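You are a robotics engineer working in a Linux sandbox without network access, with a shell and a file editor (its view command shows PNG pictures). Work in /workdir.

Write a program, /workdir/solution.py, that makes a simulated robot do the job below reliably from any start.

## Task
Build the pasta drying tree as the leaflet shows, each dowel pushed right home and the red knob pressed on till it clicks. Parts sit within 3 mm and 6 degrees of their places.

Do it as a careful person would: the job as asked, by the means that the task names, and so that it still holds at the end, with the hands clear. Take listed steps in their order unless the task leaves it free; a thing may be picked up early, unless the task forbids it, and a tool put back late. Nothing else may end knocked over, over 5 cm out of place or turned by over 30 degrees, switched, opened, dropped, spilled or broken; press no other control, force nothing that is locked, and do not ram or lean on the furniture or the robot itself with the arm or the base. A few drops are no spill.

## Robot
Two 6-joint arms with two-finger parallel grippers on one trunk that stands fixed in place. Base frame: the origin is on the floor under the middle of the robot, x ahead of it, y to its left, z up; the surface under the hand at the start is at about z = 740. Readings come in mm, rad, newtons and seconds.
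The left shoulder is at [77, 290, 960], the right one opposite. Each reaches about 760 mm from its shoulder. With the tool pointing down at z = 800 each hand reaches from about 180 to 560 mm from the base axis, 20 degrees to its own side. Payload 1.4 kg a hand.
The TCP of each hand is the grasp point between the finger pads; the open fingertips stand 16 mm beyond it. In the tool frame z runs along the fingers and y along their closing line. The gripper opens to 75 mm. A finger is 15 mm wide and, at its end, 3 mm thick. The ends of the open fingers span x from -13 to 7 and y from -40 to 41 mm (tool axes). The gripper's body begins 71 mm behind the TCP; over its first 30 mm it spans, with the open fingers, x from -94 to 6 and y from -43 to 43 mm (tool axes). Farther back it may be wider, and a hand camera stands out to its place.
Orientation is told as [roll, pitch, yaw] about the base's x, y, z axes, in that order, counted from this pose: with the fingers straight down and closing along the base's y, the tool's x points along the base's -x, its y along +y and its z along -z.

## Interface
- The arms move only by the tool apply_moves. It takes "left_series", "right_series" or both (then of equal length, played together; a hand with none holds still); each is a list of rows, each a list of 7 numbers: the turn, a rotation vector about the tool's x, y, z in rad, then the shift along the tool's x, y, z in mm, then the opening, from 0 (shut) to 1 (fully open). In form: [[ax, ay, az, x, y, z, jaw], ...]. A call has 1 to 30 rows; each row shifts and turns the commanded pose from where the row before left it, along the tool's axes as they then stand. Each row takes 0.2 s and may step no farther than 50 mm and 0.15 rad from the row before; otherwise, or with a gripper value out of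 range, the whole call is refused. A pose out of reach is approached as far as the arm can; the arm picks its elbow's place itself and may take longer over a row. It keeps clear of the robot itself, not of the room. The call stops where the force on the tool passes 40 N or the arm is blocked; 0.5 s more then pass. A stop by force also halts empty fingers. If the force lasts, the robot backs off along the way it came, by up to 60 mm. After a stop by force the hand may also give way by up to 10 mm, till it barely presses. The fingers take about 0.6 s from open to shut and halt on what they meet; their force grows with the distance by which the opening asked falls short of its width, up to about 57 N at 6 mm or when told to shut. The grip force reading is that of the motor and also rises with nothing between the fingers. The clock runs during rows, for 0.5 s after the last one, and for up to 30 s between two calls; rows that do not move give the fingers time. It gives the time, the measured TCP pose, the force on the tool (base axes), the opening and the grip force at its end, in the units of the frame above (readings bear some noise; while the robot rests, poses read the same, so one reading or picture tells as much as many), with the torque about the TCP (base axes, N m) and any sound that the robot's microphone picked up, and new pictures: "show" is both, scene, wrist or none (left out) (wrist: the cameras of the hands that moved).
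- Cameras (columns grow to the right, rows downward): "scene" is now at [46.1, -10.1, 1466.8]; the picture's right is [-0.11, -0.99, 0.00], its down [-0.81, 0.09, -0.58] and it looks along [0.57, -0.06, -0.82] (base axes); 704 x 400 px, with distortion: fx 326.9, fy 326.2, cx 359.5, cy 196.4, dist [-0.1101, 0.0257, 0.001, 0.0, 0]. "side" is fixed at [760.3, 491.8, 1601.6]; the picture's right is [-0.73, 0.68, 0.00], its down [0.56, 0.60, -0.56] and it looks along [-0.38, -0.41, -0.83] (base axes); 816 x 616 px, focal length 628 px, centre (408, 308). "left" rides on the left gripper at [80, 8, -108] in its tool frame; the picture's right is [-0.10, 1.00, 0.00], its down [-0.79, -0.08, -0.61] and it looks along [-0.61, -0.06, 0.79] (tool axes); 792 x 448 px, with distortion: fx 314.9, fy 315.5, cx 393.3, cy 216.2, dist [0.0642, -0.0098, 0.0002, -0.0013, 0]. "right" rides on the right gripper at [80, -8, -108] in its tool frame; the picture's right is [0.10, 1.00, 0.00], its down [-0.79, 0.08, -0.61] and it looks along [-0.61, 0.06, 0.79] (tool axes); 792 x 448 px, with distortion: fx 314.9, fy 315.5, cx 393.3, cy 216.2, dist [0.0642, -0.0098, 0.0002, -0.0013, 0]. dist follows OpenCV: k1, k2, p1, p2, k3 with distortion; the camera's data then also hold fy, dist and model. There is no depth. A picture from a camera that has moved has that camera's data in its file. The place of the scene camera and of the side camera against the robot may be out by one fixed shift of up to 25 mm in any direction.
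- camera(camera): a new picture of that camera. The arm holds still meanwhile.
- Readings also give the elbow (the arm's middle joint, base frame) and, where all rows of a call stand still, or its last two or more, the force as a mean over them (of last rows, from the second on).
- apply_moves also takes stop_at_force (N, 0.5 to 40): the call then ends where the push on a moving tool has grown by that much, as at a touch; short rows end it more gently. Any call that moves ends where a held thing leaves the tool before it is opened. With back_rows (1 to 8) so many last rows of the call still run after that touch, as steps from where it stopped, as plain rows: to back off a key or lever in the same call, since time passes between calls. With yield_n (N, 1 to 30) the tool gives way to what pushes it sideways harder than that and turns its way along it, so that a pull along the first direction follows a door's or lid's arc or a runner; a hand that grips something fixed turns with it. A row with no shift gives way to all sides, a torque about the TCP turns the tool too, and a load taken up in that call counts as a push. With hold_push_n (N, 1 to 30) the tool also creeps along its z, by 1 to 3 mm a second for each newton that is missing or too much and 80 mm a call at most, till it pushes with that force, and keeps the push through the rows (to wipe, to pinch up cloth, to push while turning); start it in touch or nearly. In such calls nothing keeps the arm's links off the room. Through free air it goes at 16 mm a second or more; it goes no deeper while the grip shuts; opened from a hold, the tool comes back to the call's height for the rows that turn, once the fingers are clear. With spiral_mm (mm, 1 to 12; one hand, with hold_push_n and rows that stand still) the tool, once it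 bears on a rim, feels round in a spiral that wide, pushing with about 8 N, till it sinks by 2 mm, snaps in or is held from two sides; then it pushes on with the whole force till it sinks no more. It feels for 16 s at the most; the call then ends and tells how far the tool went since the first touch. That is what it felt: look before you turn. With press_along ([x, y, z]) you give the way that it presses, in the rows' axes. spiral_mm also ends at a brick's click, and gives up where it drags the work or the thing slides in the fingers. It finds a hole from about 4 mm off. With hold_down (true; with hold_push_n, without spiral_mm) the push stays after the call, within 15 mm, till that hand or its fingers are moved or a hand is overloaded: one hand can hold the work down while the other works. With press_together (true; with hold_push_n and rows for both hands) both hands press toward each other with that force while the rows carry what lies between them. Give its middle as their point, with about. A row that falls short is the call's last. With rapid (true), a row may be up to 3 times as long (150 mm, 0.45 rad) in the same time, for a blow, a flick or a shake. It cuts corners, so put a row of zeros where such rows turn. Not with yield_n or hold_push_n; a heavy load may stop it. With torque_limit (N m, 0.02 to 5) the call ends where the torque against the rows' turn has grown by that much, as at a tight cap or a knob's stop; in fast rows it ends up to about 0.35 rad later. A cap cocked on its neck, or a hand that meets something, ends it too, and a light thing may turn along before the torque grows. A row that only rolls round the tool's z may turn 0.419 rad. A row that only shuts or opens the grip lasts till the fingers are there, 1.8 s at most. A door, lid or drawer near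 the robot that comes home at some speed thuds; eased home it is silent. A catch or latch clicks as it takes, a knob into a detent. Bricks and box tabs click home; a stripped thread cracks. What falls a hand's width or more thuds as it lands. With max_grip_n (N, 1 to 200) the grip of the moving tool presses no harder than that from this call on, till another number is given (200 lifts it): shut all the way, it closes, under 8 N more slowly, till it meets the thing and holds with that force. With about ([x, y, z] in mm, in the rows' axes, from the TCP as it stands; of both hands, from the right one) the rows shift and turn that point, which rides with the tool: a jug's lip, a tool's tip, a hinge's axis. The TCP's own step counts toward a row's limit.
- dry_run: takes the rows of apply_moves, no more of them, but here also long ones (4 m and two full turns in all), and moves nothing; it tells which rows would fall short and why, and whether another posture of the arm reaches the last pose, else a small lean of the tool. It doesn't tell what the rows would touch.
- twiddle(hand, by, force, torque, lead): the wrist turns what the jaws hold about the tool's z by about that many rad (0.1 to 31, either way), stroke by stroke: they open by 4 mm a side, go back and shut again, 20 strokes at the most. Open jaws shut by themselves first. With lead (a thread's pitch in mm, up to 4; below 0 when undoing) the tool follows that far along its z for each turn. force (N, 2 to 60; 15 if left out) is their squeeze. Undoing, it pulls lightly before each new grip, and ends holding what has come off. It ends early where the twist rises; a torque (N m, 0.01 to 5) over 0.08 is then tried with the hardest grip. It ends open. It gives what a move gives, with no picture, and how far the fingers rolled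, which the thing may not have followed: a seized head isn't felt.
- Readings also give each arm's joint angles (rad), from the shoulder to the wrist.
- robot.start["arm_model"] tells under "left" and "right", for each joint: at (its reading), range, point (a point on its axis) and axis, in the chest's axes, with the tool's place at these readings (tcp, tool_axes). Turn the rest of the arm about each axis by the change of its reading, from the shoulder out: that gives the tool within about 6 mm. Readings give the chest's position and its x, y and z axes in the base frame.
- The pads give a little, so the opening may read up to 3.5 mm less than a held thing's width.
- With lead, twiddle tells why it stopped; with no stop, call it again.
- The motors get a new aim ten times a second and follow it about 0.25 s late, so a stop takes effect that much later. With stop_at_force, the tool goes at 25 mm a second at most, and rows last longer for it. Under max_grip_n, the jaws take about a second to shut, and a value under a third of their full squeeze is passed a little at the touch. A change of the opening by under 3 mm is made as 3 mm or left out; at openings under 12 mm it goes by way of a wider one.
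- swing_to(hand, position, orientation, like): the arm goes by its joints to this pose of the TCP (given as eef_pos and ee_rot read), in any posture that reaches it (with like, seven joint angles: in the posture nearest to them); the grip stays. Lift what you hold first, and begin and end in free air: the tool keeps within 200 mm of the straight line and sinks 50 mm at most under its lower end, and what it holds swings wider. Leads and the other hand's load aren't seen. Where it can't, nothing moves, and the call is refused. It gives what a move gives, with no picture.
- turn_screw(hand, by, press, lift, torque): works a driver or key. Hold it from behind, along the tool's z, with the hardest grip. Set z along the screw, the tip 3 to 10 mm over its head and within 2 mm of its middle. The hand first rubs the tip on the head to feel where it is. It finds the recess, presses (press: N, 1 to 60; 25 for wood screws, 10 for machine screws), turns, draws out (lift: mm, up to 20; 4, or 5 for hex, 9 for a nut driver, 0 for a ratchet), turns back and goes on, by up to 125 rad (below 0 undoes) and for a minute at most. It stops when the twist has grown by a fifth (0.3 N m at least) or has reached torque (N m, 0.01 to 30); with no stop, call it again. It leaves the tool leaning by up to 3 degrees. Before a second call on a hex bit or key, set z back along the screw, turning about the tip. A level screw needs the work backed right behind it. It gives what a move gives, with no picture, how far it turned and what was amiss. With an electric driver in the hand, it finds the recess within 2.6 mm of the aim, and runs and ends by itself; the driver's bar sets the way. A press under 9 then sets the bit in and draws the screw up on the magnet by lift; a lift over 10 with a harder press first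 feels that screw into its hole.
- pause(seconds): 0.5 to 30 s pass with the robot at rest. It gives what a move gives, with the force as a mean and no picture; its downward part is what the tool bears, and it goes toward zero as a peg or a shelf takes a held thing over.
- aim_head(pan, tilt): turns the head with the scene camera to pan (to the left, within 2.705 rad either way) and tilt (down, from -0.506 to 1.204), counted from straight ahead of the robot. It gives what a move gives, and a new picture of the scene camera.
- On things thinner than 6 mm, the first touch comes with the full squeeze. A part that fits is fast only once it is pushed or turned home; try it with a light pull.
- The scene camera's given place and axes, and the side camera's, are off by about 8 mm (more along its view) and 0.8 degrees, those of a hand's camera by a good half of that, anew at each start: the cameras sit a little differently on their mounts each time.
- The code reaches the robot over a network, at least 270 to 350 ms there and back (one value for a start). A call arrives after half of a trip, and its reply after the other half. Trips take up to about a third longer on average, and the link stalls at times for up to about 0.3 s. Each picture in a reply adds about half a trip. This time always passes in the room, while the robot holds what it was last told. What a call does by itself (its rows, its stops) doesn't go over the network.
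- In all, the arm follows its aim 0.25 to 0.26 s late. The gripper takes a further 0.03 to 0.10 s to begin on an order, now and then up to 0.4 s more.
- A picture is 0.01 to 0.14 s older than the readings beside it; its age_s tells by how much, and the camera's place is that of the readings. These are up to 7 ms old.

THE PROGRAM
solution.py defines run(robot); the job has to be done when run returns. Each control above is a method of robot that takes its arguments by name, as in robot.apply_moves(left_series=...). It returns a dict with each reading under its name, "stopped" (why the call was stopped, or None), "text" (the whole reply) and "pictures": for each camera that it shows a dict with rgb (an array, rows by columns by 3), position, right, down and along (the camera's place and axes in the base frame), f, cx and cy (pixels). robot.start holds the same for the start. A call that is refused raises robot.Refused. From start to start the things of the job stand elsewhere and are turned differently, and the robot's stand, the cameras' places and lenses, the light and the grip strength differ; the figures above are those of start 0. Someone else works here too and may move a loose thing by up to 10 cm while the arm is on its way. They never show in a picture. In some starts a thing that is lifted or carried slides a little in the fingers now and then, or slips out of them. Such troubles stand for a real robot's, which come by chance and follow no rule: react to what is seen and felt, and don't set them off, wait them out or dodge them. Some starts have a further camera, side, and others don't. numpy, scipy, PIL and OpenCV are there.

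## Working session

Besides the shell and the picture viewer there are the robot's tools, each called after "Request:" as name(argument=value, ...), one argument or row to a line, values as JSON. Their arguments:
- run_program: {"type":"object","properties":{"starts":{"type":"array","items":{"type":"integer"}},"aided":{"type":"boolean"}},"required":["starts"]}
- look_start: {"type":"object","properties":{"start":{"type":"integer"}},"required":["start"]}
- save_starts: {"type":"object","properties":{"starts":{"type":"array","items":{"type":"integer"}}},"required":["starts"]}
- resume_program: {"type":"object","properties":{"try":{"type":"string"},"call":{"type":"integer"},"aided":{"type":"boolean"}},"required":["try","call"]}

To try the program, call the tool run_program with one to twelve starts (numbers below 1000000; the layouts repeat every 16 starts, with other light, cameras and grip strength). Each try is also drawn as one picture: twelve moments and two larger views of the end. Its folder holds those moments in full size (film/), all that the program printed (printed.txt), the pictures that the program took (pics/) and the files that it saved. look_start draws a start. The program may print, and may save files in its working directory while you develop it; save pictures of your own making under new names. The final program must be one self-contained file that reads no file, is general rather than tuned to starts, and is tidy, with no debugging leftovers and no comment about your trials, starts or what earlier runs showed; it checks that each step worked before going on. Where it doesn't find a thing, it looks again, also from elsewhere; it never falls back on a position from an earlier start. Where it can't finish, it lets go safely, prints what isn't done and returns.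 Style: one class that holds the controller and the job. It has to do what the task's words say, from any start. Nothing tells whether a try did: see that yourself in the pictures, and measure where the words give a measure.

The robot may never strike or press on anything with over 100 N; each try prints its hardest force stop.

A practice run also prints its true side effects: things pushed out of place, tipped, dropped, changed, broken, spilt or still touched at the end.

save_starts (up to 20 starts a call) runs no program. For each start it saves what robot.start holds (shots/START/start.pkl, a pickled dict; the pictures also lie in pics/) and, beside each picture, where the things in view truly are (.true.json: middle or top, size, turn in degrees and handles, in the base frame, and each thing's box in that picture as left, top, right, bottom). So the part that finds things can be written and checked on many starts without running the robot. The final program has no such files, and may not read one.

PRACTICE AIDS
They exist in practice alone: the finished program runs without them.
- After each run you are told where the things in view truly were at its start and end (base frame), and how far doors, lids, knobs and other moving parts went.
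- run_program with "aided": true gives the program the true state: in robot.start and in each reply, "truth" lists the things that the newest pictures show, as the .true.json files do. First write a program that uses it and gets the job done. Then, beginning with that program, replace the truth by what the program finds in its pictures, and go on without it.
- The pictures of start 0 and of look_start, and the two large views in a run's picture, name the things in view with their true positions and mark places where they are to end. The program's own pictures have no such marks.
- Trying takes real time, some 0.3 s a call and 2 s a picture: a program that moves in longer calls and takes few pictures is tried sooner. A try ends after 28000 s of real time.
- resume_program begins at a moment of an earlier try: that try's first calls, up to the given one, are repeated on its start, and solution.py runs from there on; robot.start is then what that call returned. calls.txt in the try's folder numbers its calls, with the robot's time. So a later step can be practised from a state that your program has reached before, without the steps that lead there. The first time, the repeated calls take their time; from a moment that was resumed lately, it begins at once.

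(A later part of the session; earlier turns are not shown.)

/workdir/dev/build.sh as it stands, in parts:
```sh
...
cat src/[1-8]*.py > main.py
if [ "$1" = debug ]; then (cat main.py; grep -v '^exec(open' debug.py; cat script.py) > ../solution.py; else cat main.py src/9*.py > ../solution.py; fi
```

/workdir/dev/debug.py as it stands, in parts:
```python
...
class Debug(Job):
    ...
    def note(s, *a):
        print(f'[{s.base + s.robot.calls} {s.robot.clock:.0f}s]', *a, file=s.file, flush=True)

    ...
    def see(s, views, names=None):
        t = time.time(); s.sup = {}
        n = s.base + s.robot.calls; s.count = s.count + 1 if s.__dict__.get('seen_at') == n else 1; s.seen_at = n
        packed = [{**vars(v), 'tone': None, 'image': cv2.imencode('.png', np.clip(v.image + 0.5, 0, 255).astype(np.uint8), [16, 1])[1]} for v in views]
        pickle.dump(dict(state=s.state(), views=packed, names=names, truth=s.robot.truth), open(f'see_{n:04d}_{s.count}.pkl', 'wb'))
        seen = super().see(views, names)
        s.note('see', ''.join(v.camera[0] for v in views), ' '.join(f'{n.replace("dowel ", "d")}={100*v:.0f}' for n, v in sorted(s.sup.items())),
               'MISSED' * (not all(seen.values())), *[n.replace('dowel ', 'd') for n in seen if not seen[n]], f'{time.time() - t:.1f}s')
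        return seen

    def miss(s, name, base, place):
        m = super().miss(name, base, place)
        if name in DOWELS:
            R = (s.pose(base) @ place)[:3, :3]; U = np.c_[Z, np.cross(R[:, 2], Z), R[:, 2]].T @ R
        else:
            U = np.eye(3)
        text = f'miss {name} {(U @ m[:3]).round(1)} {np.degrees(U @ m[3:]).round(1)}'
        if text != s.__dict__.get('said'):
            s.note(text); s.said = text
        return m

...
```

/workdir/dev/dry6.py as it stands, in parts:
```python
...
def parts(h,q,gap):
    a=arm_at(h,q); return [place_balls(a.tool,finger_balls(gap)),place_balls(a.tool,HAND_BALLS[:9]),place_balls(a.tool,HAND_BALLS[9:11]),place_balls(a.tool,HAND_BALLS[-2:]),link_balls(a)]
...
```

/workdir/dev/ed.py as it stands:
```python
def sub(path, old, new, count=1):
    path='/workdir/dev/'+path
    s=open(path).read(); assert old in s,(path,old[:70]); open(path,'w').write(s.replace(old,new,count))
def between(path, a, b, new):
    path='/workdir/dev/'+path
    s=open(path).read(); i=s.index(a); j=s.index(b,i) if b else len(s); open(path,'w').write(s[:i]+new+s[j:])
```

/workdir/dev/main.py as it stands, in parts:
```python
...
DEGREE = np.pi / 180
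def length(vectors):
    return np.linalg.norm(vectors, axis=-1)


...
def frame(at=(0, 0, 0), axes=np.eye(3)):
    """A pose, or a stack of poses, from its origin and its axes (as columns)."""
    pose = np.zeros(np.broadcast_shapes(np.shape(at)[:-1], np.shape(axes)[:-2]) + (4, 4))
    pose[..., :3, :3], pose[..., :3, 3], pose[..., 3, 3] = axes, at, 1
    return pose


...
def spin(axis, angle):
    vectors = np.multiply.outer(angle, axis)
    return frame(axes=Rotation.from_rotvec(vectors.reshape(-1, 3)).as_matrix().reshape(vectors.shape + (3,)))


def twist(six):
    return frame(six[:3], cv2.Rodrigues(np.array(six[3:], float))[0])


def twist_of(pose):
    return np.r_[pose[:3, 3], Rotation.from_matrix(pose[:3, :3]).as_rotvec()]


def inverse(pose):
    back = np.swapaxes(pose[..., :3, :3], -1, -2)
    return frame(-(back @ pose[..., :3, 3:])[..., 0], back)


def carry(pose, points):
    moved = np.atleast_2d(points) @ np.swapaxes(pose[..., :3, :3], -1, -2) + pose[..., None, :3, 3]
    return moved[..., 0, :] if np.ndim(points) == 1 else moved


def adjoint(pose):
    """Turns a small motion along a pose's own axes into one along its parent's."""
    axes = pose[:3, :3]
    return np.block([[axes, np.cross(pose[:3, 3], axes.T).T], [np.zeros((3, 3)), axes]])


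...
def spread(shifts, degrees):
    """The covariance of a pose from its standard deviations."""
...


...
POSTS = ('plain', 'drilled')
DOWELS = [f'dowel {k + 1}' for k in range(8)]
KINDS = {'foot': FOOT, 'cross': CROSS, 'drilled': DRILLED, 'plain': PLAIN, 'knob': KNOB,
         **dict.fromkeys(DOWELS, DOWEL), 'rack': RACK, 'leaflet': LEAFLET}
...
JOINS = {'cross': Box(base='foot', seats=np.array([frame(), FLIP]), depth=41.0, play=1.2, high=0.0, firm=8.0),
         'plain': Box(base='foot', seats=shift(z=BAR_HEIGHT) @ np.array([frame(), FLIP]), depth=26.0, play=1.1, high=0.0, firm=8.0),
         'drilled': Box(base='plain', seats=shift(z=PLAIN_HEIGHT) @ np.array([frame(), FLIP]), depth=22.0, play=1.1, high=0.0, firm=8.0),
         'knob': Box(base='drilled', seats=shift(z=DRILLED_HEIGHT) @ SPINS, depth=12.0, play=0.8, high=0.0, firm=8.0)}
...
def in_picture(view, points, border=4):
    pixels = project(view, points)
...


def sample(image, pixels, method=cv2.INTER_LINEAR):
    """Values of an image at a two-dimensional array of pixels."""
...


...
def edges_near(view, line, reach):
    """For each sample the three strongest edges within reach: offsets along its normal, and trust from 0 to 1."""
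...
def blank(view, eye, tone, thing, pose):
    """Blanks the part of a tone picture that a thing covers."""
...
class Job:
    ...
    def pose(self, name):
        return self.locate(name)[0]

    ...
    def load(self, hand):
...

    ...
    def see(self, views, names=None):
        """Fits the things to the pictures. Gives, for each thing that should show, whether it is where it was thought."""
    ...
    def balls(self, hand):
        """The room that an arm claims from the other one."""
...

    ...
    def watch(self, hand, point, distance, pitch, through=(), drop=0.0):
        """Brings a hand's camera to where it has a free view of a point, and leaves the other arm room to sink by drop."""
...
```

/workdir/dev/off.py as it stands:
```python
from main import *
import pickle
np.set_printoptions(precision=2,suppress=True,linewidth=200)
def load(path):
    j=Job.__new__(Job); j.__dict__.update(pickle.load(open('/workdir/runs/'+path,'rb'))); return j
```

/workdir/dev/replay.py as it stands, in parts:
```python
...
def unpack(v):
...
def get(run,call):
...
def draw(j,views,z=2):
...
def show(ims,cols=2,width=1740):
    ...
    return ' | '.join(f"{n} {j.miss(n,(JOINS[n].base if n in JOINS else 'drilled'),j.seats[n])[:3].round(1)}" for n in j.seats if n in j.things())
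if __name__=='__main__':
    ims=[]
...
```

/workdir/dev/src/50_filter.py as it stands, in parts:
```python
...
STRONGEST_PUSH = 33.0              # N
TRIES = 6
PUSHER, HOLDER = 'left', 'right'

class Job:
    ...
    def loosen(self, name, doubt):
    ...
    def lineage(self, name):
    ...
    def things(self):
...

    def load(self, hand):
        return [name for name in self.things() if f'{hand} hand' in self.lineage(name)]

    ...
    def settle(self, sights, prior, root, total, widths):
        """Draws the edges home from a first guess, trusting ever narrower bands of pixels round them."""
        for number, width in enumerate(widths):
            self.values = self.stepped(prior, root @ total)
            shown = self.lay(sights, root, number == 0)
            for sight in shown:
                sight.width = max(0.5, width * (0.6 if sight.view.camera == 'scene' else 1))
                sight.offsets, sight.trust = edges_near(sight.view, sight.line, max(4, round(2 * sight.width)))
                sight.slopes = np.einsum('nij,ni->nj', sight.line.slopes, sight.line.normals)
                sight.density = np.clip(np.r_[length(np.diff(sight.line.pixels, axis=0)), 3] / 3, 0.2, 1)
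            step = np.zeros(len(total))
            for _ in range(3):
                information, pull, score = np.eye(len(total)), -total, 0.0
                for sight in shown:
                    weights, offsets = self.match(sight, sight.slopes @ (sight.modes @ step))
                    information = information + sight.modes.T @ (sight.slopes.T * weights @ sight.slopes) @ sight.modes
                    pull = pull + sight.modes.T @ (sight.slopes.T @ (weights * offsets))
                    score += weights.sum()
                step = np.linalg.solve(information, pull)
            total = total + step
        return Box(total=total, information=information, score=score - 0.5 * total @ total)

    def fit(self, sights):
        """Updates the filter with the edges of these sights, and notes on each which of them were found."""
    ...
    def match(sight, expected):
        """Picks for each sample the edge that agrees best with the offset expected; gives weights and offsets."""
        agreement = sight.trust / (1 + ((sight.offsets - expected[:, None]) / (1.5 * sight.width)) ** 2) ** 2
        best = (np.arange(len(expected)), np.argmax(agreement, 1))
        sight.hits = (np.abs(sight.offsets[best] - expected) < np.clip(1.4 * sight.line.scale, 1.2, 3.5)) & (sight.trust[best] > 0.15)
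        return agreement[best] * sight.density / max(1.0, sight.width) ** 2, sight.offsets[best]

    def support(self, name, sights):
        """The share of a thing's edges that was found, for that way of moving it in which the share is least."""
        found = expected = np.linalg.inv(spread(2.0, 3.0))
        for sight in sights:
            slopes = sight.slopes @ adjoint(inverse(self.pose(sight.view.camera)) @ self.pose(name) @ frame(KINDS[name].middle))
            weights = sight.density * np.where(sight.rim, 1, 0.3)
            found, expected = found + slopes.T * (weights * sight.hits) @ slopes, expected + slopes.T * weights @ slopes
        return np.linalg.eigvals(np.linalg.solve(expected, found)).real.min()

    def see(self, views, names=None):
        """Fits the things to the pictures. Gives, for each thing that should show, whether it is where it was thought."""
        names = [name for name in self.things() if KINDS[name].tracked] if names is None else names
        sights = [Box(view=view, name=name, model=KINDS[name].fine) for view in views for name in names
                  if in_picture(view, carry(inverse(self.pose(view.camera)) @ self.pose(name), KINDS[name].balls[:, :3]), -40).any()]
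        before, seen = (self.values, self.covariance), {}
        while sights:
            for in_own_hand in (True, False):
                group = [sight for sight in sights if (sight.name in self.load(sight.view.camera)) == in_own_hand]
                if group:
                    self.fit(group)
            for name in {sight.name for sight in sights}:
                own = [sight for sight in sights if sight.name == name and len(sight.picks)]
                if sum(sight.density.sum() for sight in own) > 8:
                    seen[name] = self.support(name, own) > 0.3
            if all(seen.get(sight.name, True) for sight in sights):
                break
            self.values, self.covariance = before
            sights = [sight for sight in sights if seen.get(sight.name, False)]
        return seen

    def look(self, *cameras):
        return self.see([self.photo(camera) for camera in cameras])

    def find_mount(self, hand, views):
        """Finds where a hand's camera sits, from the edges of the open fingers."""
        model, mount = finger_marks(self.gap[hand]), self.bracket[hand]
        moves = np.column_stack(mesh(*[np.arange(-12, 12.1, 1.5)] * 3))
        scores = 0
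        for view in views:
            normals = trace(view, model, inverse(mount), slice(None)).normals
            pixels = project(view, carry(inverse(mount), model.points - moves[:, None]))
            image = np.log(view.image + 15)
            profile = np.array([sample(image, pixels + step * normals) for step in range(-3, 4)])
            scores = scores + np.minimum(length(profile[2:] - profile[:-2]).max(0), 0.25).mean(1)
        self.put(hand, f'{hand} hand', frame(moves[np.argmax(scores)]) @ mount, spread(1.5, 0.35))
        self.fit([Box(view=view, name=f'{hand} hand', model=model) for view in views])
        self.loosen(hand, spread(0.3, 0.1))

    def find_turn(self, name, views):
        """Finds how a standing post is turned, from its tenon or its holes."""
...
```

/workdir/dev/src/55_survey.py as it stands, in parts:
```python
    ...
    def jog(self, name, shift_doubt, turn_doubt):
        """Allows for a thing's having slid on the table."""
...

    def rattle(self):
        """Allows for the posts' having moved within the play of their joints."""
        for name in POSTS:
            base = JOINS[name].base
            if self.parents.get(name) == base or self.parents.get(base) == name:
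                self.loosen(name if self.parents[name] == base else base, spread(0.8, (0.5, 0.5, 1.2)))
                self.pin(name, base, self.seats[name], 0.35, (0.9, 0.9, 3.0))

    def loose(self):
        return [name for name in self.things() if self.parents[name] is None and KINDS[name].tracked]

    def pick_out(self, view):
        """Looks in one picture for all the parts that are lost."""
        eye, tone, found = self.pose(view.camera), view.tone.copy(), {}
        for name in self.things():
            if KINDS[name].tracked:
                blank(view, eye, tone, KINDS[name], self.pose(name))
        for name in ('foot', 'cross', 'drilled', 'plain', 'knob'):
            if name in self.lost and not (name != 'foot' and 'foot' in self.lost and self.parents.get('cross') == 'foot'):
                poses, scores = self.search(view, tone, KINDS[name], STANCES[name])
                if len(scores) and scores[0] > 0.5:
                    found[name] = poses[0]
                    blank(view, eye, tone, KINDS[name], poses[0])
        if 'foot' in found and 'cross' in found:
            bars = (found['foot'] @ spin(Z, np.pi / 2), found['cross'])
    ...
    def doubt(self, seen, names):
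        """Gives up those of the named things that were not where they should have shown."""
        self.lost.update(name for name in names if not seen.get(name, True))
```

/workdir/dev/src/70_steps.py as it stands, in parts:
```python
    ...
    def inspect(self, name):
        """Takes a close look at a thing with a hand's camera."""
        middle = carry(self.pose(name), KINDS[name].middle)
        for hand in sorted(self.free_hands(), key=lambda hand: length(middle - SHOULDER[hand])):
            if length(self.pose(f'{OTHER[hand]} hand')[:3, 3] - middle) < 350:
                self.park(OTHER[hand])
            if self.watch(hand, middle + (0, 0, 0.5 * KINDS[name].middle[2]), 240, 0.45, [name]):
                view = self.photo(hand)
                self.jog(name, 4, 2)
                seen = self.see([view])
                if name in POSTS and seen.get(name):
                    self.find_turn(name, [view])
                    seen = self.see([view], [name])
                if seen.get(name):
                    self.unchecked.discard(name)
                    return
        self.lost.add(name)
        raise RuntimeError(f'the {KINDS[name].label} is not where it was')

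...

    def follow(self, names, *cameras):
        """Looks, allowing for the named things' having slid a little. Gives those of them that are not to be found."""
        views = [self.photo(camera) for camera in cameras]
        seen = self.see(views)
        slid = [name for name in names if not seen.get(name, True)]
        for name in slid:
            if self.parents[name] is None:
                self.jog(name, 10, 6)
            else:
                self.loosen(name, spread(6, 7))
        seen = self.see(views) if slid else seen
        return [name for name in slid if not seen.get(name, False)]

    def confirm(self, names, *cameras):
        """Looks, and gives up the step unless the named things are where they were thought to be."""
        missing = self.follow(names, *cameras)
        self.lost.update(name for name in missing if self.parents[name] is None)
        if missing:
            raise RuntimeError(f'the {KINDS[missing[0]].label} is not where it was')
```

```bash
cd /workdir/dev; cat > verd.py <<'EOF'
"""collects raw data for judging verdicts: true fits and fits from false priors"""
from replay import *
import os
from multiprocessing import Pool
class V(Job):
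    def support(s,name,sights):
        rows=[]
        for k,x in enumerate(sights):
            sl=x.slopes@adjoint(inverse(s.pose(x.view.camera))@s.pose(name)@frame(KINDS[name].middle))
            inner=x.line.pixels-x.line.normals*np.maximum(1.5,2.5*x.line.scale)[:,None]
            outer=x.line.pixels+x.line.normals*np.maximum(1.5,2.5*x.line.scale)[:,None]
            o,t=edges_near(x.view,x.line,7)
            rows.append(dict(cam=x.view.camera,own=name in s.load(x.view.camera),slopes=sl.astype('f4'),density=x.density,rim=x.rim,scale=x.line.scale,off=o,trust=t,hits=x.hits,pix=x.line.pixels,nor=x.line.normals,
                inner=sample(x.view.image,inner[None])[0],outer=sample(x.view.image,outer[None])[0]))
        s.raw[name]=(rows,s.pose(name),s.pose(sights[0].view.camera)); return 1.0
def one(f):
    d=pickle.load(open(f,'rb')); views=[unpack(v) for v in d['views']]; out=[]
    def make():
        j=V.__new__(V); j.__dict__.update(pickle.loads(pickle.dumps(d['state']))); j.raw={}; return j
    j=make(); j.see(views,d['names']); tag=f.split('/')[-2][4:]+':'+f.split('see_')[1][:-4]
    for n,(rows,P,E) in j.raw.items(): out.append(dict(tag=tag,name=n,neg=0.0,rows=rows,held=j.parents[n] if j.parents[n] and 'hand' in j.parents[n] else None))
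    rng=np.random.default_rng(abs(hash(tag))%2**31)
    held=[n for n in j.raw if j.parents[n] and 'hand' in j.parents[n] and 'foot' not in j.load(j.parents[n].split()[0]) or (n=='foot' and j.parents[n] and 'hand' in j.parents[n])]
    loose=[n for n in j.raw if j.parents[n] is None]
    if held or loose:
        n=held[0] if held else max(loose,key=lambda n:sum(r['density'].sum() for r in j.raw[n][0])*rng.uniform(0.5,1))
        k=make()
        if held:
            k.values[n]=twist(np.r_[rng.normal(0,5),0,rng.normal(0,5),0,rng.choice([-1,1])*rng.uniform(5,20)*DEGREE,0])@k.values[n]
        else:
            c=carry(k.values[n],KINDS[n].middle); a=rng.uniform(0,7); r=rng.uniform(12,100)
            k.values[n]=frame(c+r*np.array([np.cos(a),np.sin(a),0]))@spin(Z,rng.normal(0,0.15)*(rng.random()<.5))@frame(-c)@k.values[n]
        k.see(views,d['names'])
        if n in k.raw and j.raw[n][0][0]['cam']==k.raw[n][0][0]['cam']:
            B=KINDS[n].balls[:,:3]; dist=length(carry(inverse(k.raw[n][2])@k.raw[n][1],B)-carry(inverse(j.raw[n][2])@j.raw[n][1],B)).max()
            out.append(dict(tag=tag,name=n,neg=max(dist,0.01),rows=k.raw[n][0],held=j.parents[n] if held else None))
    return out
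if __name__=='__main__':
    fs=sorted(sum([glob.glob(f'/workdir/runs/{r}*/see_*_1.pkl') for r in sys.argv[1:]],[]))
    with Pool(2) as p: R=sum(p.map(one,fs,8),[])
    pickle.dump(R,open('verd.pkl','wb')); print(len(fs),len(R))
EOF
export OMP_NUM_THREADS=1 OPENBLAS_NUM_THREADS=1; time python3 verd.py 032
```

```text
752 6429
real	6m22.859s
user	12m22.935s
sys	0m9.073s
```

```bash
cd /workdir/dev; cat > verd2.py <<'EOF'
from off import *
R=pickle.load(open('verd.pkl','rb'))
def hits(r,tol,lo,hi): return ((np.abs(r['off'])<np.clip(tol*r['scale'],lo,hi)[:,None])&(r['trust']>0.15)).any(1)
def eig(rows,h,reg=(2,3)):
    f=e=np.linalg.inv(spread(*reg))
    for r in rows:
        w=r['density']*np.where(r['rim'],1,0.3); S=r['slopes']; f=f+S.T*(w*h(r))@S; e=e+S.T*w@S
    return np.linalg.eigvals(np.linalg.solve(e,f)).real.min()
def woody(c,th=0.2): return np.log(c[:,0]+5)-np.log(c[:,2]+5)>th
def wood(rows):
    return min((np.sum(r['density']*r['rim']*woody(r['inner']))+4)/(np.sum(r['density']*r['rim'])+4) for r in rows)
def frac(rows,h):
    return min((np.sum(r['density']*r['rim']*h(r))+4)/(np.sum(r['density']*r['rim'])+4) for r in rows)
F={'old':lambda rows:eig(rows,lambda r:r['hits']),
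   'wide':lambda rows:eig(rows,lambda r:hits(r,2.5,2.0,6)),
   'wood':wood,
   'frac':lambda rows:frac(rows,lambda r:hits(r,2.5,2.0,6)&woody(r['inner'])),
   'wide+wood':lambda rows:eig(rows,lambda r:hits(r,2.5,2.0,6)&woody(r['inner'])),
   'mid+wood':lambda rows:eig(rows,lambda r:hits(r,2.0,1.6,5)&woody(r['inner'])),
   }
if __name__=='__main__':
    R=[x for x in R if sum(r['density'].sum() for r in x['rows'])>8]
    P=[x for x in R if x['neg']==0 and not (x['tag'].startswith('start3') and x['name']=='dowel 1' and int(x['tag'][7:11])>=222)]; N=[x for x in R if x['neg']>7]
    print(len(P),len(N),sum(0<x['neg']<=7 for x in R))
    for k,f in F.items():
        for x in P+N: x[k]=f(x['rows'])
        main=[x for x in P if x['held'] or x['name'] not in DOWELS]
        print(k,'pos main',np.percentile([x[k] for x in main],[0.1,0.3,1,3,10,50]),'other',np.percentile([x[k] for x in P if not(x['held'] or x['name'] not in DOWELS)],[1,3,10,50]))
        for lab,sel in (('held',lambda x:x['held']),('loose dowel',lambda x:not x['held'] and x['name'] in DOWELS),('loose',lambda x:not x['held'] and x['name'] not in DOWELS)):
            print('    neg',lab,sum(map(bool,map(sel,N))),np.percentile([x[k] for x in N if sel(x)],[50,80,90,95,99]))
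    for x in sorted(main,key=lambda x:x['wide+wood'])[:25]: print(x['tag'],x['name'],x['held'],[(r['cam'],int(r['density'].sum())) for r in x['rows']],*[f'{k}={x[k]:.2f}' for k in F])
    print()
    for x in sorted(N,key=lambda x:-x['wide+wood'])[:25]: print(x['tag'],x['name'],x['held'],'%.0f'%x['neg'],[(r['cam'],int(r['density'].sum())) for r in x['rows']],*[f'{k}={x[k]:.2f}' for k in F])
EOF
python3 verd2.py
```

```text
5728 642 50
old pos main [0.01 0.07 0.29 0.46 0.66 0.91] other [0.03 0.22 0.53 0.85]
    neg held 316 [0.18 0.36 0.44 0.57 0.74]
    neg loose dowel 110 [0.08 0.23 0.38 0.51 0.6 ]
    neg loose 216 [0.07 0.18 0.22 0.28 0.42]
wide pos main [0.05 0.2  0.47 0.62 0.77 0.96] other [0.15 0.43 0.69 0.96]
    neg held 316 [0.29 0.53 0.64 0.82 0.99]
    neg loose dowel 110 [0.12 0.39 0.53 0.68 0.87]
    neg loose 216 [0.1  0.23 0.31 0.37 0.54]
wood pos main [0.15 0.22 0.38 0.49 0.62 0.97] other [0.33 0.49 0.71 1.  ]
    neg held 316 [0.48 0.71 0.83 0.94 1.  ]
    neg loose dowel 110 [0.54 0.77 0.9  1.   1.  ]
    neg loose 216 [0.41 0.56 0.67 0.82 1.  ]
frac pos main [0.14 0.22 0.37 0.48 0.62 0.95] other [0.31 0.45 0.67 0.97]
    neg held 316 [0.32 0.57 0.72 0.81 0.97]
    neg loose dowel 110 [0.33 0.51 0.64 0.7  0.82]
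    neg loose 216 [0.2  0.37 0.46 0.6  0.71]
wide+wood pos main [0.01 0.01 0.03 0.05 0.2  0.8 ] other [0.   0.02 0.16 0.86]
    neg held 316 [0.09 0.27 0.4  0.54 0.77]
    neg loose dowel 110 [0.02 0.09 0.23 0.42 0.54]
    neg loose 216 [0.01 0.07 0.12 0.17 0.24]
mid+wood pos main [0.01 0.01 0.03 0.05 0.2  0.78] other [0.   0.02 0.15 0.83]
    neg held 316 [0.08 0.24 0.35 0.48 0.72]
    neg loose dowel 110 [0.02 0.08 0.18 0.28 0.49]
    neg loose 216 [0.01 0.07 0.11 0.14 0.2 ]
start0:0590_1 cross None [('left', 21)] old=1.00 wide=1.00 wood=0.15 frac=0.15 wide+wood=0.00 mid+wood=0.00
start2:0038_1 foot None [('right', 439)] old=0.00 wide=0.00 wood=0.39 frac=0.07 wide+wood=0.00 mid+wood=0.00
start5:0215_1 cross None [('right', 121)] old=0.73 wide=0.81 wood=0.47 frac=0.45 wide+wood=0.01 mid+wood=0.01
start0:0359_1 foot None [('left', 50)] old=1.00 wide=1.00 wood=0.22 frac=0.22 wide+wood=0.01 mid+wood=0.01
start2:0674_1 foot None [('left', 13)] old=0.40 wide=0.58 wood=0.63 frac=0.62 wide+wood=0.01 mid+wood=0.01
start0:0476_1 cross None [('left', 41)] old=0.93 wide=1.00 wood=0.52 frac=0.52 wide+wood=0.01 mid+wood=0.01
start0:0488_1 cross None [('left', 41)] old=1.00 wide=1.00 wood=0.52 frac=0.52 wide+wood=0.01 mid+wood=0.01
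start0:0500_1 cross None [('left', 46)] old=0.01 wide=0.01 wood=0.84 frac=0.73 wide+wood=0.01 mid+wood=0.01
start0:0473_1 cross None [('left', 46)] old=0.96 wide=1.00 wood=0.43 frac=0.43 wide+wood=0.01 mid+wood=0.01
start0:0479_1 cross None [('left', 40)] old=1.00 wide=1.00 wood=0.52 frac=0.52 wide+wood=0.01 mid+wood=0.01
start0:0482_1 cross None [('left', 40)] old=1.00 wide=1.00 wood=0.52 frac=0.52 wide+wood=0.01 mid+wood=0.01
start2:0366_1 foot None [('left', 161)] old=1.00 wide=1.00 wood=0.75 frac=0.75 wide+wood=0.01 mid+wood=0.01
start0:0347_1 foot None [('left', 71)] old=0.73 wide=1.00 wood=0.55 frac=0.55 wide+wood=0.02 mid+wood=0.02
start0:0587_1 foot None [('left', 38)] old=1.00 wide=1.00 wood=0.37 frac=0.37 wide+wood=0.02 mid+wood=0.02
start0:0709_1 foot None [('right', 9)] old=0.02 wide=1.00 wood=0.81 frac=0.81 wide+wood=0.02 mid+wood=0.02
start0:0596_1 foot None [('left', 19)] old=1.00 wide=1.00 wood=0.68 frac=0.68 wide+wood=0.02 mid+wood=0.02
start0:0027_1 cross None [('left', 159)] old=1.00 wide=1.00 wood=0.53 frac=0.53 wide+wood=0.02 mid+wood=0.02
start0:0593_1 foot None [('left', 36)] old=1.00 wide=1.00 wood=0.67 frac=0.67 wide+wood=0.02 mid+wood=0.02
start0:0590_1 foot None [('left', 40)] old=1.00 wide=1.00 wood=0.59 frac=0.59 wide+wood=0.02 mid+wood=0.02
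start0:0239_1 foot None [('left', 106)] old=0.87 wide=0.92 wood=0.20 frac=0.20 wide+wood=0.02 mid+wood=0.02
start0:0033_1 cross None [('left', 155)] old=1.00 wide=1.00 wood=0.52 frac=0.52 wide+wood=0.02 mid+wood=0.02
start0:0257_1 cross None [('left', 96)] old=0.76 wide=0.86 wood=0.72 frac=0.72 wide+wood=0.02 mid+wood=0.02
start0:0470_1 dowel 4 left hand [('left', 78)] old=0.90 wide=0.93 wood=0.57 frac=0.57 wide+wood=0.02 mid+wood=0.02
start0:0235_1 foot None [('left', 91)] old=1.00 wide=1.00 wood=0.15 frac=0.15 wide+wood=0.02 mid+wood=0.02
start0:0254_1 cross None [('left', 97)] old=0.79 wide=0.86 wood=0.76 frac=0.76 wide+wood=0.02 mid+wood=0.02

start0:0512_1 dowel 1 None 31 [('right', 14)] old=1.00 wide=1.00 wood=1.00 frac=1.00 wide+wood=1.00 mid+wood=1.00
start0:0027_1 foot left hand 11 [('left', 143)] old=0.42 wide=0.98 wood=1.00 frac=0.99 wide+wood=0.98 mid+wood=0.98
start0:0500_1 knob None 14 [('left', 50)] old=1.00 wide=0.98 wood=1.00 frac=1.00 wide+wood=0.97 mid+wood=0.97
start0:0156_1 drilled right hand 9 [('right', 344)] old=0.66 wide=0.97 wood=1.00 frac=1.00 wide+wood=0.95 mid+wood=0.92
start1:0157_1 drilled right hand 9 [('right', 340)] old=0.58 wide=1.00 wood=0.98 frac=0.98 wide+wood=0.88 mid+wood=0.82
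start5:0244_1 cross right hand 8 [('right', 162)] old=0.74 wide=0.80 wood=0.95 frac=0.93 wide+wood=0.77 mid+wood=0.71
start2:0262_1 dowel 4 left hand 34 [('left', 97)] old=0.59 wide=0.78 wood=1.00 frac=0.96 wide+wood=0.75 mid+wood=0.72
start5:0330_1 cross right hand 12 [('right', 158)] old=0.54 wide=0.82 wood=0.91 frac=0.89 wide+wood=0.70 mid+wood=0.66
start2:0499_1 dowel 8 left hand 38 [('left', 96)] old=0.38 wide=0.66 wood=1.00 frac=0.90 wide+wood=0.66 mid+wood=0.53
start3:0222_1 dowel 1 left hand 38 [('left', 66), ('right', 94)] old=0.94 wide=0.99 wood=0.92 frac=0.92 wide+wood=0.65 mid+wood=0.65
start3:0087_1 cross right hand 44 [('left', 99), ('right', 48)] old=0.45 wide=0.67 wood=0.90 frac=0.82 wide+wood=0.64 mid+wood=0.54
start2:0583_1 dowel 7 left hand 12 [('left', 93), ('right', 40)] old=0.60 wide=0.82 wood=0.78 frac=0.75 wide+wood=0.64 mid+wood=0.60
start5:0104_1 cross right hand 17 [('right', 147)] old=0.69 wide=0.95 wood=0.95 frac=0.95 wide+wood=0.59 mid+wood=0.59
start1:0048_1 cross right hand 36 [('right', 146)] old=0.44 wide=0.61 wood=0.96 frac=0.88 wide+wood=0.59 mid+wood=0.57
start2:0550_1 dowel 7 left hand 18 [('left', 83)] old=0.38 wide=0.58 wood=1.00 frac=0.98 wide+wood=0.58 mid+wood=0.57
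start3:0133_1 plain right hand 10 [('left', 187), ('right', 303)] old=0.35 wide=0.59 wood=0.73 frac=0.65 wide+wood=0.57 mid+wood=0.52
start5:0067_1 foot right hand 10 [('right', 387)] old=0.45 wide=0.59 wood=0.81 frac=0.75 wide+wood=0.57 mid+wood=0.52
start0:0132_1 plain right hand 10 [('left', 114), ('right', 258)] old=0.41 wide=0.60 wood=0.77 frac=0.41 wide+wood=0.54 mid+wood=0.47
start2:0544_1 dowel 7 None 45 [('left', 45)] old=0.09 wide=0.54 wood=1.00 frac=0.80 wide+wood=0.54 mid+wood=0.16
start0:0730_1 knob right hand 8 [('left', 26), ('right', 45)] old=0.41 wide=0.62 wood=0.63 frac=0.63 wide+wood=0.54 mid+wood=0.48
start0:0274_1 dowel 4 None 42 [('right', 27)] old=0.40 wide=0.52 wood=1.00 frac=0.65 wide+wood=0.52 mid+wood=0.49
start2:0390_1 dowel 2 left hand 24 [('left', 93)] old=0.34 wide=0.51 wood=1.00 frac=0.86 wide+wood=0.51 mid+wood=0.44
start1:0110_1 plain right hand 15 [('left', 101), ('right', 274)] old=0.33 wide=0.51 wood=0.41 frac=0.25 wide+wood=0.49 mid+wood=0.48
start1:0125_1 plain right hand 10 [('left', 74), ('right', 261)] old=0.28 wide=0.49 wood=0.96 frac=0.58 wide+wood=0.49 mid+wood=0.39
start2:0451_1 dowel 5 left hand 10 [('left', 88), ('right', 50)] old=0.16 wide=0.55 wood=0.73 frac=0.59 wide+wood=0.49 mid+wood=0.46
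```

```bash
cd /workdir/dev; cat > /tmp/v3.py <<'EOF'
import sys; sys.path.insert(0,'/workdir/dev')
from verd2 import *
R=[x for x in R if sum(r['density'].sum() for r in x['rows'])>8]
P=[x for x in R if x['neg']==0 and not (x['tag'].startswith('start3') and x['name']=='dowel 1' and int(x['tag'][7:11])>=222)]; N=[x for x in R if x['neg']>7]
hue=lambda c:np.log(c[:,0]+5)-np.log(c[:,2]+5)
for st in ('start0','start1','start2','start3','start5','start9'):
    for cam in ('left','right','scene'):
        h=np.concatenate([hue(r['inner'])[r['rim']] for x in P if x['tag'].startswith(st) for r in x['rows'] if r['cam']==cam]); o=np.concatenate([hue(r['outer'])[r['rim']] for x in P if x['tag'].startswith(st) for r in x['rows'] if r['cam']==cam])
        print(st,cam,np.percentile(h,[1,5,20,50]),np.percentile(o,[20,50,80]))
for x in P+N: x['wide']=F['wide'](x['rows']); x['frac']=frac(x['rows'],lambda r:hits(r,2.5,2.0,6))
main=[x for x in P if x['held'] or x['name'] not in DOWELS]
for x in sorted(main,key=lambda x:x['wide'])[:32]: print(x['tag'],x['name'],x['held'],[(r['cam'],int(r['density'].sum())) for r in x['rows']],'%.2f %.2f'%(x['wide'],x['frac']))
print('held pos',np.percentile([x['wide'] for x in P if x['held']],[0,1,3,10,30]),'neg 2cam',np.percentile([x['wide'] for x in N if x['held'] and len(x['rows'])>1],[50,80,90,95,99]))
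EOF
python3 /tmp/v3.py
```

```text
start0 left [-0.06  0.02  0.16  0.34] [-0.33 -0.14  0.13]
start0 right [0.03 0.09 0.36 0.49] [-0.18  0.07  0.41]
start0 scene [0.03 0.22 0.29 0.38] [-0.23 -0.12  0.38]
start1 left [-0.    0.05  0.18  0.32] [-0.28 -0.11  0.05]
start1 right [0.14 0.3  0.41 0.49] [-0.3   0.08  0.59]
start1 scene [0.19 0.32 0.39 0.46] [-0.14  0.11  0.65]
start2 left [0.11 0.2  0.3  0.39] [-0.35 -0.16  0.2 ]
start2 right [0.12 0.21 0.37 0.48] [-0.23 -0.    0.5 ]
start2 scene [0.16 0.26 0.32 0.39] [-0.24 -0.14  0.46]
start3 left [0.08 0.16 0.29 0.42] [-0.32 -0.22  0.09]
start3 right [0.18 0.33 0.47 0.54] [-0.23  0.31  0.64]
start3 scene [0.16 0.27 0.35 0.44] [-0.16  0.22  0.49]
start5 left [0.16 0.18 0.29 0.4 ] [-0.27 -0.2   0.14]
start5 right [0.13 0.24 0.38 0.48] [-0.31 -0.23  0.48]
start5 scene [0.17 0.24 0.31 0.39] [-0.23 -0.07  0.5 ]
start9 left [0.   0.03 0.12 0.43] [-0.29 -0.2   0.21]
start9 right [-0.03  0.03  0.3   0.41] [-0.35 -0.02  0.49]
start9 scene [0.01 0.21 0.28 0.4 ] [-0.27 -0.12  0.48]
start2:0038_1 foot None [('right', 439)] 0.00 0.08
start0:0500_1 cross None [('left', 46)] 0.01 0.87
start0:0107_1 drilled None [('right', 172)] 0.04 1.00
start0:0112_1 drilled None [('right', 261)] 0.06 1.00
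start2:0045_1 drilled None [('left', 266)] 0.08 1.00
start5:0012_1 drilled None [('right', 308)] 0.09 1.00
start2:0053_1 drilled None [('left', 245)] 0.14 1.00
start2:0047_1 drilled None [('left', 217)] 0.15 1.00
start2:0141_1 drilled None [('left', 141)] 0.22 1.00
start1:0185_1 plain None [('left', 110)] 0.26 0.87
start0:0185_1 plain None [('left', 123)] 0.29 0.94
start5:0099_1 foot None [('left', 226), ('right', 135)] 0.35 0.93
start1:0198_1 drilled None [('scene', 153)] 0.35 0.92
start9:0097_1 knob None [('left', 54)] 0.36 0.54
start2:0179_1 drilled None [('left', 249)] 0.37 1.00
start2:0173_1 drilled None [('left', 249)] 0.38 1.00
start2:0170_1 drilled None [('left', 250)] 0.38 1.00
start2:0499_1 plain None [('left', 25)] 0.40 0.71
start5:0217_1 cross None [('right', 87)] 0.40 0.91
start2:0161_1 drilled None [('left', 251)] 0.43 1.00
start2:0167_1 drilled None [('left', 251)] 0.43 1.00
start2:0164_1 drilled None [('left', 251)] 0.43 1.00
start2:0158_1 drilled None [('left', 252)] 0.43 1.00
start3:0032_1 drilled None [('right', 381)] 0.45 1.00
start2:0523_1 drilled right hand [('left', 150)] 0.46 0.98
start0:0179_1 plain None [('left', 111)] 0.46 1.00
start0:0286_1 cross None [('left', 75)] 0.47 0.84
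start2:0089_1 drilled None [('left', 176)] 0.48 0.99
start5:0142_1 foot None [('left', 226), ('right', 140)] 0.49 0.94
start2:0121_1 drilled None [('left', 176)] 0.49 1.00
start2:0118_1 drilled None [('left', 176)] 0.49 1.00
start1:0196_1 drilled None [('scene', 151)] 0.50 0.94
held pos [0.46 0.63 0.71 0.86 0.94] neg 2cam [0.28 0.5  0.6  0.68 0.84]
```

```bash
cd /workdir/dev; cat > /tmp/v4.py <<'EOF'
import sys; sys.path.insert(0,'/workdir/dev')
from verd2 import *
R=[x for x in R if sum(r['density'].sum() for r in x['rows'])>8]
P=[x for x in R if x['neg']==0 and not (x['tag'].startswith('start3') and x['name']=='dowel 1' and int(x['tag'][7:11])>=222) and x['tag']!='start2:0038_1']; N=[x for x in R if x['neg']>8]
main=[x for x in P if x['held'] or x['name'] not in DOWELS]
def sup(x,eps,inner,tol,n0):
    f=e=np.zeros((6,6)); tot=0
    for r in x['rows']:
        w=r['density']*np.where(r['rim'],1,inner); S=r['slopes']/r['scale'][:,None]; f=f+S.T*(w*hits(r,*tol))@S; e=e+S.T*w@S; tot+=w.sum()
    reg=(eps*tot+n0)*np.diag([1,1,1,1600,1600,1600])
    return np.linalg.eigvals(np.linalg.solve(e+reg,f+reg)).real.min()
for tol in ((1.4,1.2,3.5),(2.0,1.6,5),(2.5,2,6)):
 for inner in (0.1,0.3):
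  for eps,n0 in ((0.003,0.5),(0.01,0.5),(0.02,0.5)):
    p=np.array([sup(x,eps,inner,tol,n0) for x in main]); s=f'{tol[0]} {inner} {eps} pos {np.percentile(p,[0,0.1,0.3,1,3])} false accepts at the 0.1%/0.3% level:'
    for lab,sel in (('held2',lambda x:x['held'] and len(x['rows'])>1),('dowel',lambda x:not x['held'] and x['name'] in DOWELS),('loose',lambda x:not x['held'] and x['name'] not in DOWELS)):
        n=np.array([sup(x,eps,inner,tol,n0) for x in N if sel(x)]); s+=f' {lab} '+'/'.join('%.0f'%(100*np.mean(n>t)) for t in np.percentile(p,[0.1,0.3]))
    print(s)
EOF
python3 /tmp/v4.py
```

```text
1.4 0.1 0.003 pos [0.01 0.04 0.23 0.37 0.5 ] false accepts at the 0.1%/0.3% level: held2 90/36 dowel 60/20 loose 71/8
1.4 0.1 0.01 pos [0.01 0.04 0.26 0.39 0.52] false accepts at the 0.1%/0.3% level: held2 94/34 dowel 70/18 loose 80/6
1.4 0.1 0.02 pos [0.01 0.05 0.29 0.41 0.55] false accepts at the 0.1%/0.3% level: held2 95/32 dowel 74/15 loose 81/5
1.4 0.3 0.003 pos [0.01 0.04 0.22 0.35 0.49] false accepts at the 0.1%/0.3% level: held2 90/41 dowel 60/23 loose 70/11
1.4 0.3 0.01 pos [0.01 0.04 0.28 0.39 0.51] false accepts at the 0.1%/0.3% level: held2 93/33 dowel 71/17 loose 79/6
1.4 0.3 0.02 pos [0.01 0.05 0.3  0.42 0.54] false accepts at the 0.1%/0.3% level: held2 95/34 dowel 74/16 loose 83/6
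2.0 0.1 0.003 pos [0.01 0.32 0.38 0.47 0.56] false accepts at the 0.1%/0.3% level: held2 34/24 dowel 20/15 loose 4/3
2.0 0.1 0.01 pos [0.02 0.34 0.39 0.49 0.59] false accepts at the 0.1%/0.3% level: held2 33/25 dowel 18/15 loose 4/3
2.0 0.1 0.02 pos [0.02 0.37 0.41 0.52 0.61] false accepts at the 0.1%/0.3% level: held2 32/25 dowel 17/14 loose 4/4
2.0 0.3 0.003 pos [0.01 0.23 0.33 0.47 0.55] false accepts at the 0.1%/0.3% level: held2 59/34 dowel 31/19 loose 18/4
2.0 0.3 0.01 pos [0.02 0.34 0.37 0.49 0.6 ] false accepts at the 0.1%/0.3% level: held2 35/31 dowel 19/18 loose 5/4
2.0 0.3 0.02 pos [0.02 0.39 0.43 0.52 0.63] false accepts at the 0.1%/0.3% level: held2 31/26 dowel 16/14 loose 5/4
2.5 0.1 0.003 pos [0.01 0.36 0.42 0.57 0.64] false accepts at the 0.1%/0.3% level: held2 36/25 dowel 23/18 loose 5/3
2.5 0.1 0.01 pos [0.02 0.38 0.46 0.59 0.65] false accepts at the 0.1%/0.3% level: held2 37/24 dowel 23/16 loose 6/3
2.5 0.1 0.02 pos [0.02 0.4  0.5  0.61 0.67] false accepts at the 0.1%/0.3% level: held2 37/20 dowel 21/14 loose 7/3
2.5 0.3 0.003 pos [0.02 0.23 0.33 0.53 0.63] false accepts at the 0.1%/0.3% level: held2 64/43 dowel 37/26 loose 24/8
2.5 0.3 0.01 pos [0.02 0.35 0.41 0.58 0.65] false accepts at the 0.1%/0.3% level: held2 44/32 dowel 25/23 loose 8/5
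2.5 0.3 0.02 pos [0.02 0.4  0.46 0.61 0.69] false accepts at the 0.1%/0.3% level: held2 37/29 dowel 23/18 loose 7/4
```

```bash
cd /workdir/dev; cat > /tmp/e2.py <<'EOF'
import sys; sys.path.insert(0,'/workdir/dev')
from ed import *
sub('src/50_filter.py',"""        sight.hits = (np.abs(sight.offsets[best] - expected) < np.clip(1.4 * sight.line.scale, 1.2, 3.5)) & (sight.trust[best] > 0.15)
""","""        near = np.abs(sight.offsets - expected[:, None]) < np.clip(2.5 * sight.line.scale, 2, 5)[:, None]
        sight.hits = np.any(near & (sight.trust > 0.15), 1)
""")
sub('src/50_filter.py',"max(4, round(2 * sight.width))","max(5, round(2 * sight.width))")
between('src/50_filter.py',"    def support(self","    def find_mount(",'''    def support(self, name, sights):
        """The share of a thing's edges that was found, for that way of moving it in which the share is least."""
        middle, found, expected, count = self.pose(name) @ frame(KINDS[name].middle), 0, 0, 25
        for sight in sights:
            slopes = sight.slopes @ adjoint(inverse(self.pose(sight.view.camera)) @ middle) / sight.line.scale[:, None]
            weights = sight.density * np.where(sight.rim, 1, 0.1)
            found, expected = found + slopes.T * (weights * sight.hits) @ slopes, expected + slopes.T * weights @ slopes
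            count += weights.sum()
        slight = 0.02 * count * np.diag([1, 1, 1, 1600, 1600, 1600])
        return np.linalg.eigvals(np.linalg.solve(expected + slight, found + slight)).real.min()

    def sights(self, views, names):
        return [Box(view=view, name=name, model=KINDS[name].fine) for view in views for name in names
                if in_picture(view, carry(inverse(self.pose(view.camera)) @ self.pose(name), KINDS[name].balls[:, :3]), -40).any()]

    def judge(self, sights):
        """The support of each thing of which enough shows in these fitted sights."""
        shown = {name: [sight for sight in sights if sight.name == name and len(sight.picks)] for name in KINDS}
        return {name: self.support(name, own) for name, own in shown.items() if sum(sight.density.sum() for sight in own) > 8}

    def see(self, views, names=None):
        """Fits the things to the pictures, leaving out those that are not where they were. Gives their support."""
        sights = self.sights(views, self.parts() if names is None else names)
        before, seen = (self.values, self.covariance), {}
        while sights:
            for in_own_hand in (True, False):
                group = [sight for sight in sights if (sight.name in self.load(sight.view.camera)) == in_own_hand]
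                if group:
                    self.fit(group)
            seen.update(self.judge(sights))
            if all(seen.get(sight.name, 1) > FOUND for sight in sights):
                break
            self.values, self.covariance = before
            sights = [sight for sight in sights if seen.get(sight.name, 0) > FOUND]
        return seen

''')
sub('src/50_filter.py',"""    def load(self, hand):""","""    def parts(self):
        return [name for name in self.things() if KINDS[name].tracked]

    def load(self, hand):""")
sub('src/50_filter.py',"TRIES = 6\n","FOUND = 0.42                       # the least support with which a thing counts as seen\nTRIES = 6\n")
sub('src/55_survey.py',"return [name for name in self.things() if self.parents[name] is None and KINDS[name].tracked]","return [name for name in self.parts() if self.parents[name] is None]")
sub('src/55_survey.py',"""        for name in self.things():
            if KINDS[name].tracked:
                blank(view, eye, tone, KINDS[name], self.pose(name))""","""        for name in self.parts():
            blank(view, eye, tone, KINDS[name], self.pose(name))""")
sub('src/55_survey.py',"if not seen.get(name, True))","if seen.get(name, 1) <= FOUND)")
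sub('src/55_survey.py',"""    def rattle(self):""",'''    def unsettle(self, name):
        """Allows for a thing's having slid: on the table, between the pads, or out of its joint."""
        parent = self.parents[name]
        if parent is None:
            self.jog(name, 10, 6)
        elif parent in KINDS:
            self.loosen(name, spread(6, 7))
        else:
            turned = adjoint(inverse(self.values[name]))
            self.loosen(name, turned @ spread((6, 0.5, 6), (1, 10, 1)) @ turned.T)

    def rattle(self):''')
between('src/70_steps.py',"    def follow(","    def confirm(",'''    def follow(self, names, *cameras):
        """Looks, allowing for the named things' having slid a little. Gives those of them that are not to be found."""
        views, before = [self.photo(camera) for camera in cameras], (self.values, self.covariance)
        seen = self.see(views)
        for name in [name for name in names if seen.get(name, 1) < (0.85 if self.is_carried(name) else 0.6)]:
            plain, riders = (self.values, self.covariance), [part for part in self.parts() if name in self.lineage(part)]
            self.values, self.covariance = dict(before[0]), before[1].copy()
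            self.see(views, [part for part in self.parts() if part not in riders])
            self.unsettle(name)
            sights = self.sights(views, riders)
            for _ in range(2):
                self.fit(sights)
                self.loosen(name, spread(0.3, 0.3))
            support = self.judge(sights).get(name, 0)
            if support > max(seen[name] + 0.1, 0.6):
                seen[name] = support
            else:
                self.values, self.covariance = plain
        return [name for name in names if seen.get(name, 1) <= FOUND]

    def is_carried(self, name):
        return self.parents[name] not in (None, *KINDS) and self.parents.get('plain') != name

''')
between('src/70_steps.py',"            if self.watch(hand, middle","        self.lost.add(name)",'''            if self.watch(hand, middle + (0, 0, 0.5 * KINDS[name].middle[2]), 240, 0.45, riders):
                view = self.photo(hand)
                self.jog(name, 4, 2)
                seen = self.see([view])
                if name in POSTS and seen.get(name, 0) > FOUND:
                    self.find_turn(name, [view])
                    seen = self.see([view], [name])
                if seen.get(name, 0) > FOUND:
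                    self.unchecked.discard(name)
                    return
''')
sub('src/70_steps.py',"""        middle = carry(self.pose(name), KINDS[name].middle)
        for hand in sorted""","""        middle = carry(self.pose(name), KINDS[name].middle)
        riders = [part for part in self.parts() if name in self.lineage(part)]
        for hand in sorted""")
sub('debug.py',"""'MISSED' * (not all(seen.values())), *[n.replace('dowel ', 'd') for n in seen if not seen[n]]""","""'MISSED' * any(v <= FOUND for v in seen.values()), *[n.replace('dowel ', 'd') for n in seen if seen[n] <= FOUND]""")
sub('debug.py',"""    def miss(s, name""","""    def follow(s, names, *cameras):
        s.asked = names; before = {n: s.values[n] for n in names}
        missing = super().follow(names, *cameras); s.asked = None
        for n in names:
            d = twist_of(inverse(before[n]) @ s.values[n])
            if length(d * (1, 1, 1, 80, 80, 0)) > 5 and s.parents[n]:
                s.note('SLID', n, d[:3].round(1), np.degrees(d[3:]).round(1), f'{s.sup.get(n, -1):.2f}')
        return missing

    def unsettle(s, name):
        s.note('unsettle', name); super().unsettle(name)

    def miss(s, name""")
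EOF
python3 /tmp/e2.py; ./build.sh debug; cat > slid.py <<'EOF'
"""slid.py RUN...: does follow() recover from slides in the fingers?"""
from replay import *
from multiprocessing import Pool
class V(Job):
    def photo(s,c): return s.views[c]
    def unsettle(s,n): s.uns+=1; super().unsettle(n)
def one(f):
    d=pickle.load(open(f,'rb')); S=d['state']
    held=[b.name for h,b in S['taken'].items() if S['parents'][b.name]==h+' hand' and S['parents'].get('plain')!=b.name]
    if not held or len(d['views'])<2: return []
    n=held[0]; views=[unpack(v) for v in d['views']]; tag=f.split('/')[-2][4:]+':'+f.split('see_')[1][:-4]
    def run(change):
        j=V.__new__(V); j.__dict__.update(pickle.loads(pickle.dumps(S))); j.views={v.camera:v for v in views}; j.uns=0
        j.values[n]=change@j.values[n]; t=time.time(); m=j.follow([n],*j.views); return j,m,time.time()-t
    j,m,t=run(frame()); B=KINDS[n].balls[:,:3]; base=JOINS[n].base if n in JOINS else 'drilled' if n in DOWELS else None
    rel=lambda j:carry(inverse(j.pose(base))@j.pose(n),B)
    j0=V.__new__(V); j0.__dict__.update(pickle.loads(pickle.dumps(S))); j0.see(views)
    rng=np.random.default_rng(int(f.split('_')[-2])); six=np.r_[rng.normal(0,5),0,rng.normal(0,5),0,rng.choice([-1,1])*rng.uniform(2,18)*DEGREE,0]
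    k,mk,tk=run(twist(six))
    return [(tag,n,j.uns,bool(m),length(rel(j)-rel(j0)).max(),k.uns,bool(mk),length(rel(k)-rel(j)).max(),length(carry(twist(six)@j.values[n],B)-carry(j.values[n],B)).max(),tk)]
if __name__=='__main__':
    fs=sorted(sum([glob.glob(f'/workdir/runs/{r}*/see_*_1.pkl') for r in sys.argv[2:]],[]))[::int(sys.argv[1])]
    with Pool(2) as p: R=sum(p.map(one,fs,4),[])
    print(len(R),'unperturbed: tried',sum(r[2] for r in R),'rejected',[r[:2] for r in R if r[3]],'changed',[(r[0],r[1],round(r[4],1)) for r in R if r[4]>1])
    for kind in ('cross','plain','drilled','dowel','knob'):
        Q=[r for r in R if r[1].startswith(kind)]
        print(kind,len(Q),'rejected',sum(r[6] for r in Q),'good',sum(not r[6] and r[7]<1.5 for r in Q),'fair',sum(not r[6] and 1.5<=r[7]<4 for r in Q),'bad',[(r[0],r[5],round(r[7]),round(r[8])) for r in Q if not r[6] and r[7]>=4])
EOF
export OMP_NUM_THREADS=1 OPENBLAS_NUM_THREADS=1; time python3 slid.py 2 032
```

```text
144 unperturbed: tried 15 rejected [] changed [('start0:0611_1', 'dowel 2', np.float64(1.2)), ('start0:0709_1', 'knob', np.float64(1.0)), ('start0:0715_1', 'knob', np.float64(1.6)), ('start3:0225_1', 'dowel 1', np.float64(37.3)), ('start3:0231_1', 'dowel 1', np.float64(36.9))]
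cross 31 rejected 7 good 23 fair 0 bad [('start1:0065_1', 1, 7, 19)]
plain 14 rejected 1 good 10 fair 3 bad []
drilled 15 rejected 5 good 4 fair 1 bad [('start0:0173_1', 1, 10, 16), ('start0:0185_1', 1, 13, 22), ('start1:0176_1', 1, 30, 31), ('start3:0161_1', 1, 7, 14), ('start3:0173_1', 1, 18, 16)]
dowel 71 rejected 4 good 35 fair 9 bad [('start0:0294_1', 1, 6, 16), ('start0:0398_1', 1, 5, 19), ('start0:0410_1', 1, 12, 20), ('start0:0473_1', 1, 17, 14), ('start0:0485_1', 1, 11, 26), ('start0:0536_1', 1, 9, 36), ('start0:0548_1', 1, 28, 28), ('start0:0587_1', 1, 7, 19), ('start0:0599_1', 1, 42, 42), ('start0:0605_1', 1, 10, 26), ('start0:0617_1', 1, 41, 40), ('start2:0274_1', 1, 8, 41), ('start2:0280_1', 1, 7, 23), ('start2:0343_1', 1, 6, 13), ('start2:0402_1', 1, 4, 12), ('start2:0451_1', 1, 7, 36), ('start2:0463_1', 1, 7, 37), ('start2:0514_1', 1, 22, 22), ('start2:0553_1', 1, 10, 37), ('start2:0702_1', 1, 12, 40), ('start3:0225_1', 1, 50, 14), ('start3:0231_1', 1, 7, 20), ('start3:0237_1', 1, 44, 32)]
knob 13 rejected 0 good 8 fair 2 bad [('start0:0721_1', 1, 10, 10), ('start2:0759_1', 1, 8, 8), ('start2:0765_1', 1, 10, 9)]
real	4m30.951s
user	8m50.229s
sys	0m5.907s
```

```bash
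cd /workdir/dev; cat > slid1.py <<'EOF'
from replay import *
class V(Re):
    def photo(s,c): return s.views[c]
ims=[]
for tag in sys.argv[1:]:
    st,call=tag.split(':'); f=glob.glob(f'/workdir/runs/032_{st}/see_{call}_1.pkl')[0]
    d=pickle.load(open(f,'rb')); S=d['state']
    n=[b.name for h,b in S['taken'].items() if S['parents'][b.name]==h+' hand' and S['parents'].get('plain')!=b.name][0]
    views=[unpack(v) for v in d['views']]
    j=V.__new__(V); j.__dict__.update(S); j.views={v.camera:v for v in views}; j.sup={}; j.drawn=[]; j.first={}; j.final={}
    rng=np.random.default_rng(int(call)); six=np.r_[rng.normal(0,5),0,rng.normal(0,5),0,rng.choice([-1,1])*rng.uniform(2,18)*DEGREE,0]
    v0=j.values[n]; j.values[n]=twist(six)@v0; m=j.follow([n],*j.views); print(tag,n,six[[0,2]],np.degrees(six[4]),m,j.sup[n],'left',twist_of(j.values[n]@inverse(v0))*(1,1,1,57,57,57))
    ims+=draw(j,views)
show(ims)
EOF
python3 slid1.py start0:0548 start0:0599 start2:0451
```

```text
start0:0548 dowel 3 [-1.16 -6.1 ] -10.349703238872767 [] 0.6912431049911187 left [ -0.72  -0.27  -6.     0.03 -10.45  -0.17]
start0:0599 dowel 2 [-5.74 -2.74] -15.584771089421043 [] 0.699164276547237 left [ -5.5    0.08  -2.45  -0.02 -15.66   0.02]
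start2:0451 dowel 5 [ 2.74 -4.85] -14.31191996463538 [] 0.8063974105733012 left [-6.53  0.01  3.75  0.02 -0.17  0.09]
```

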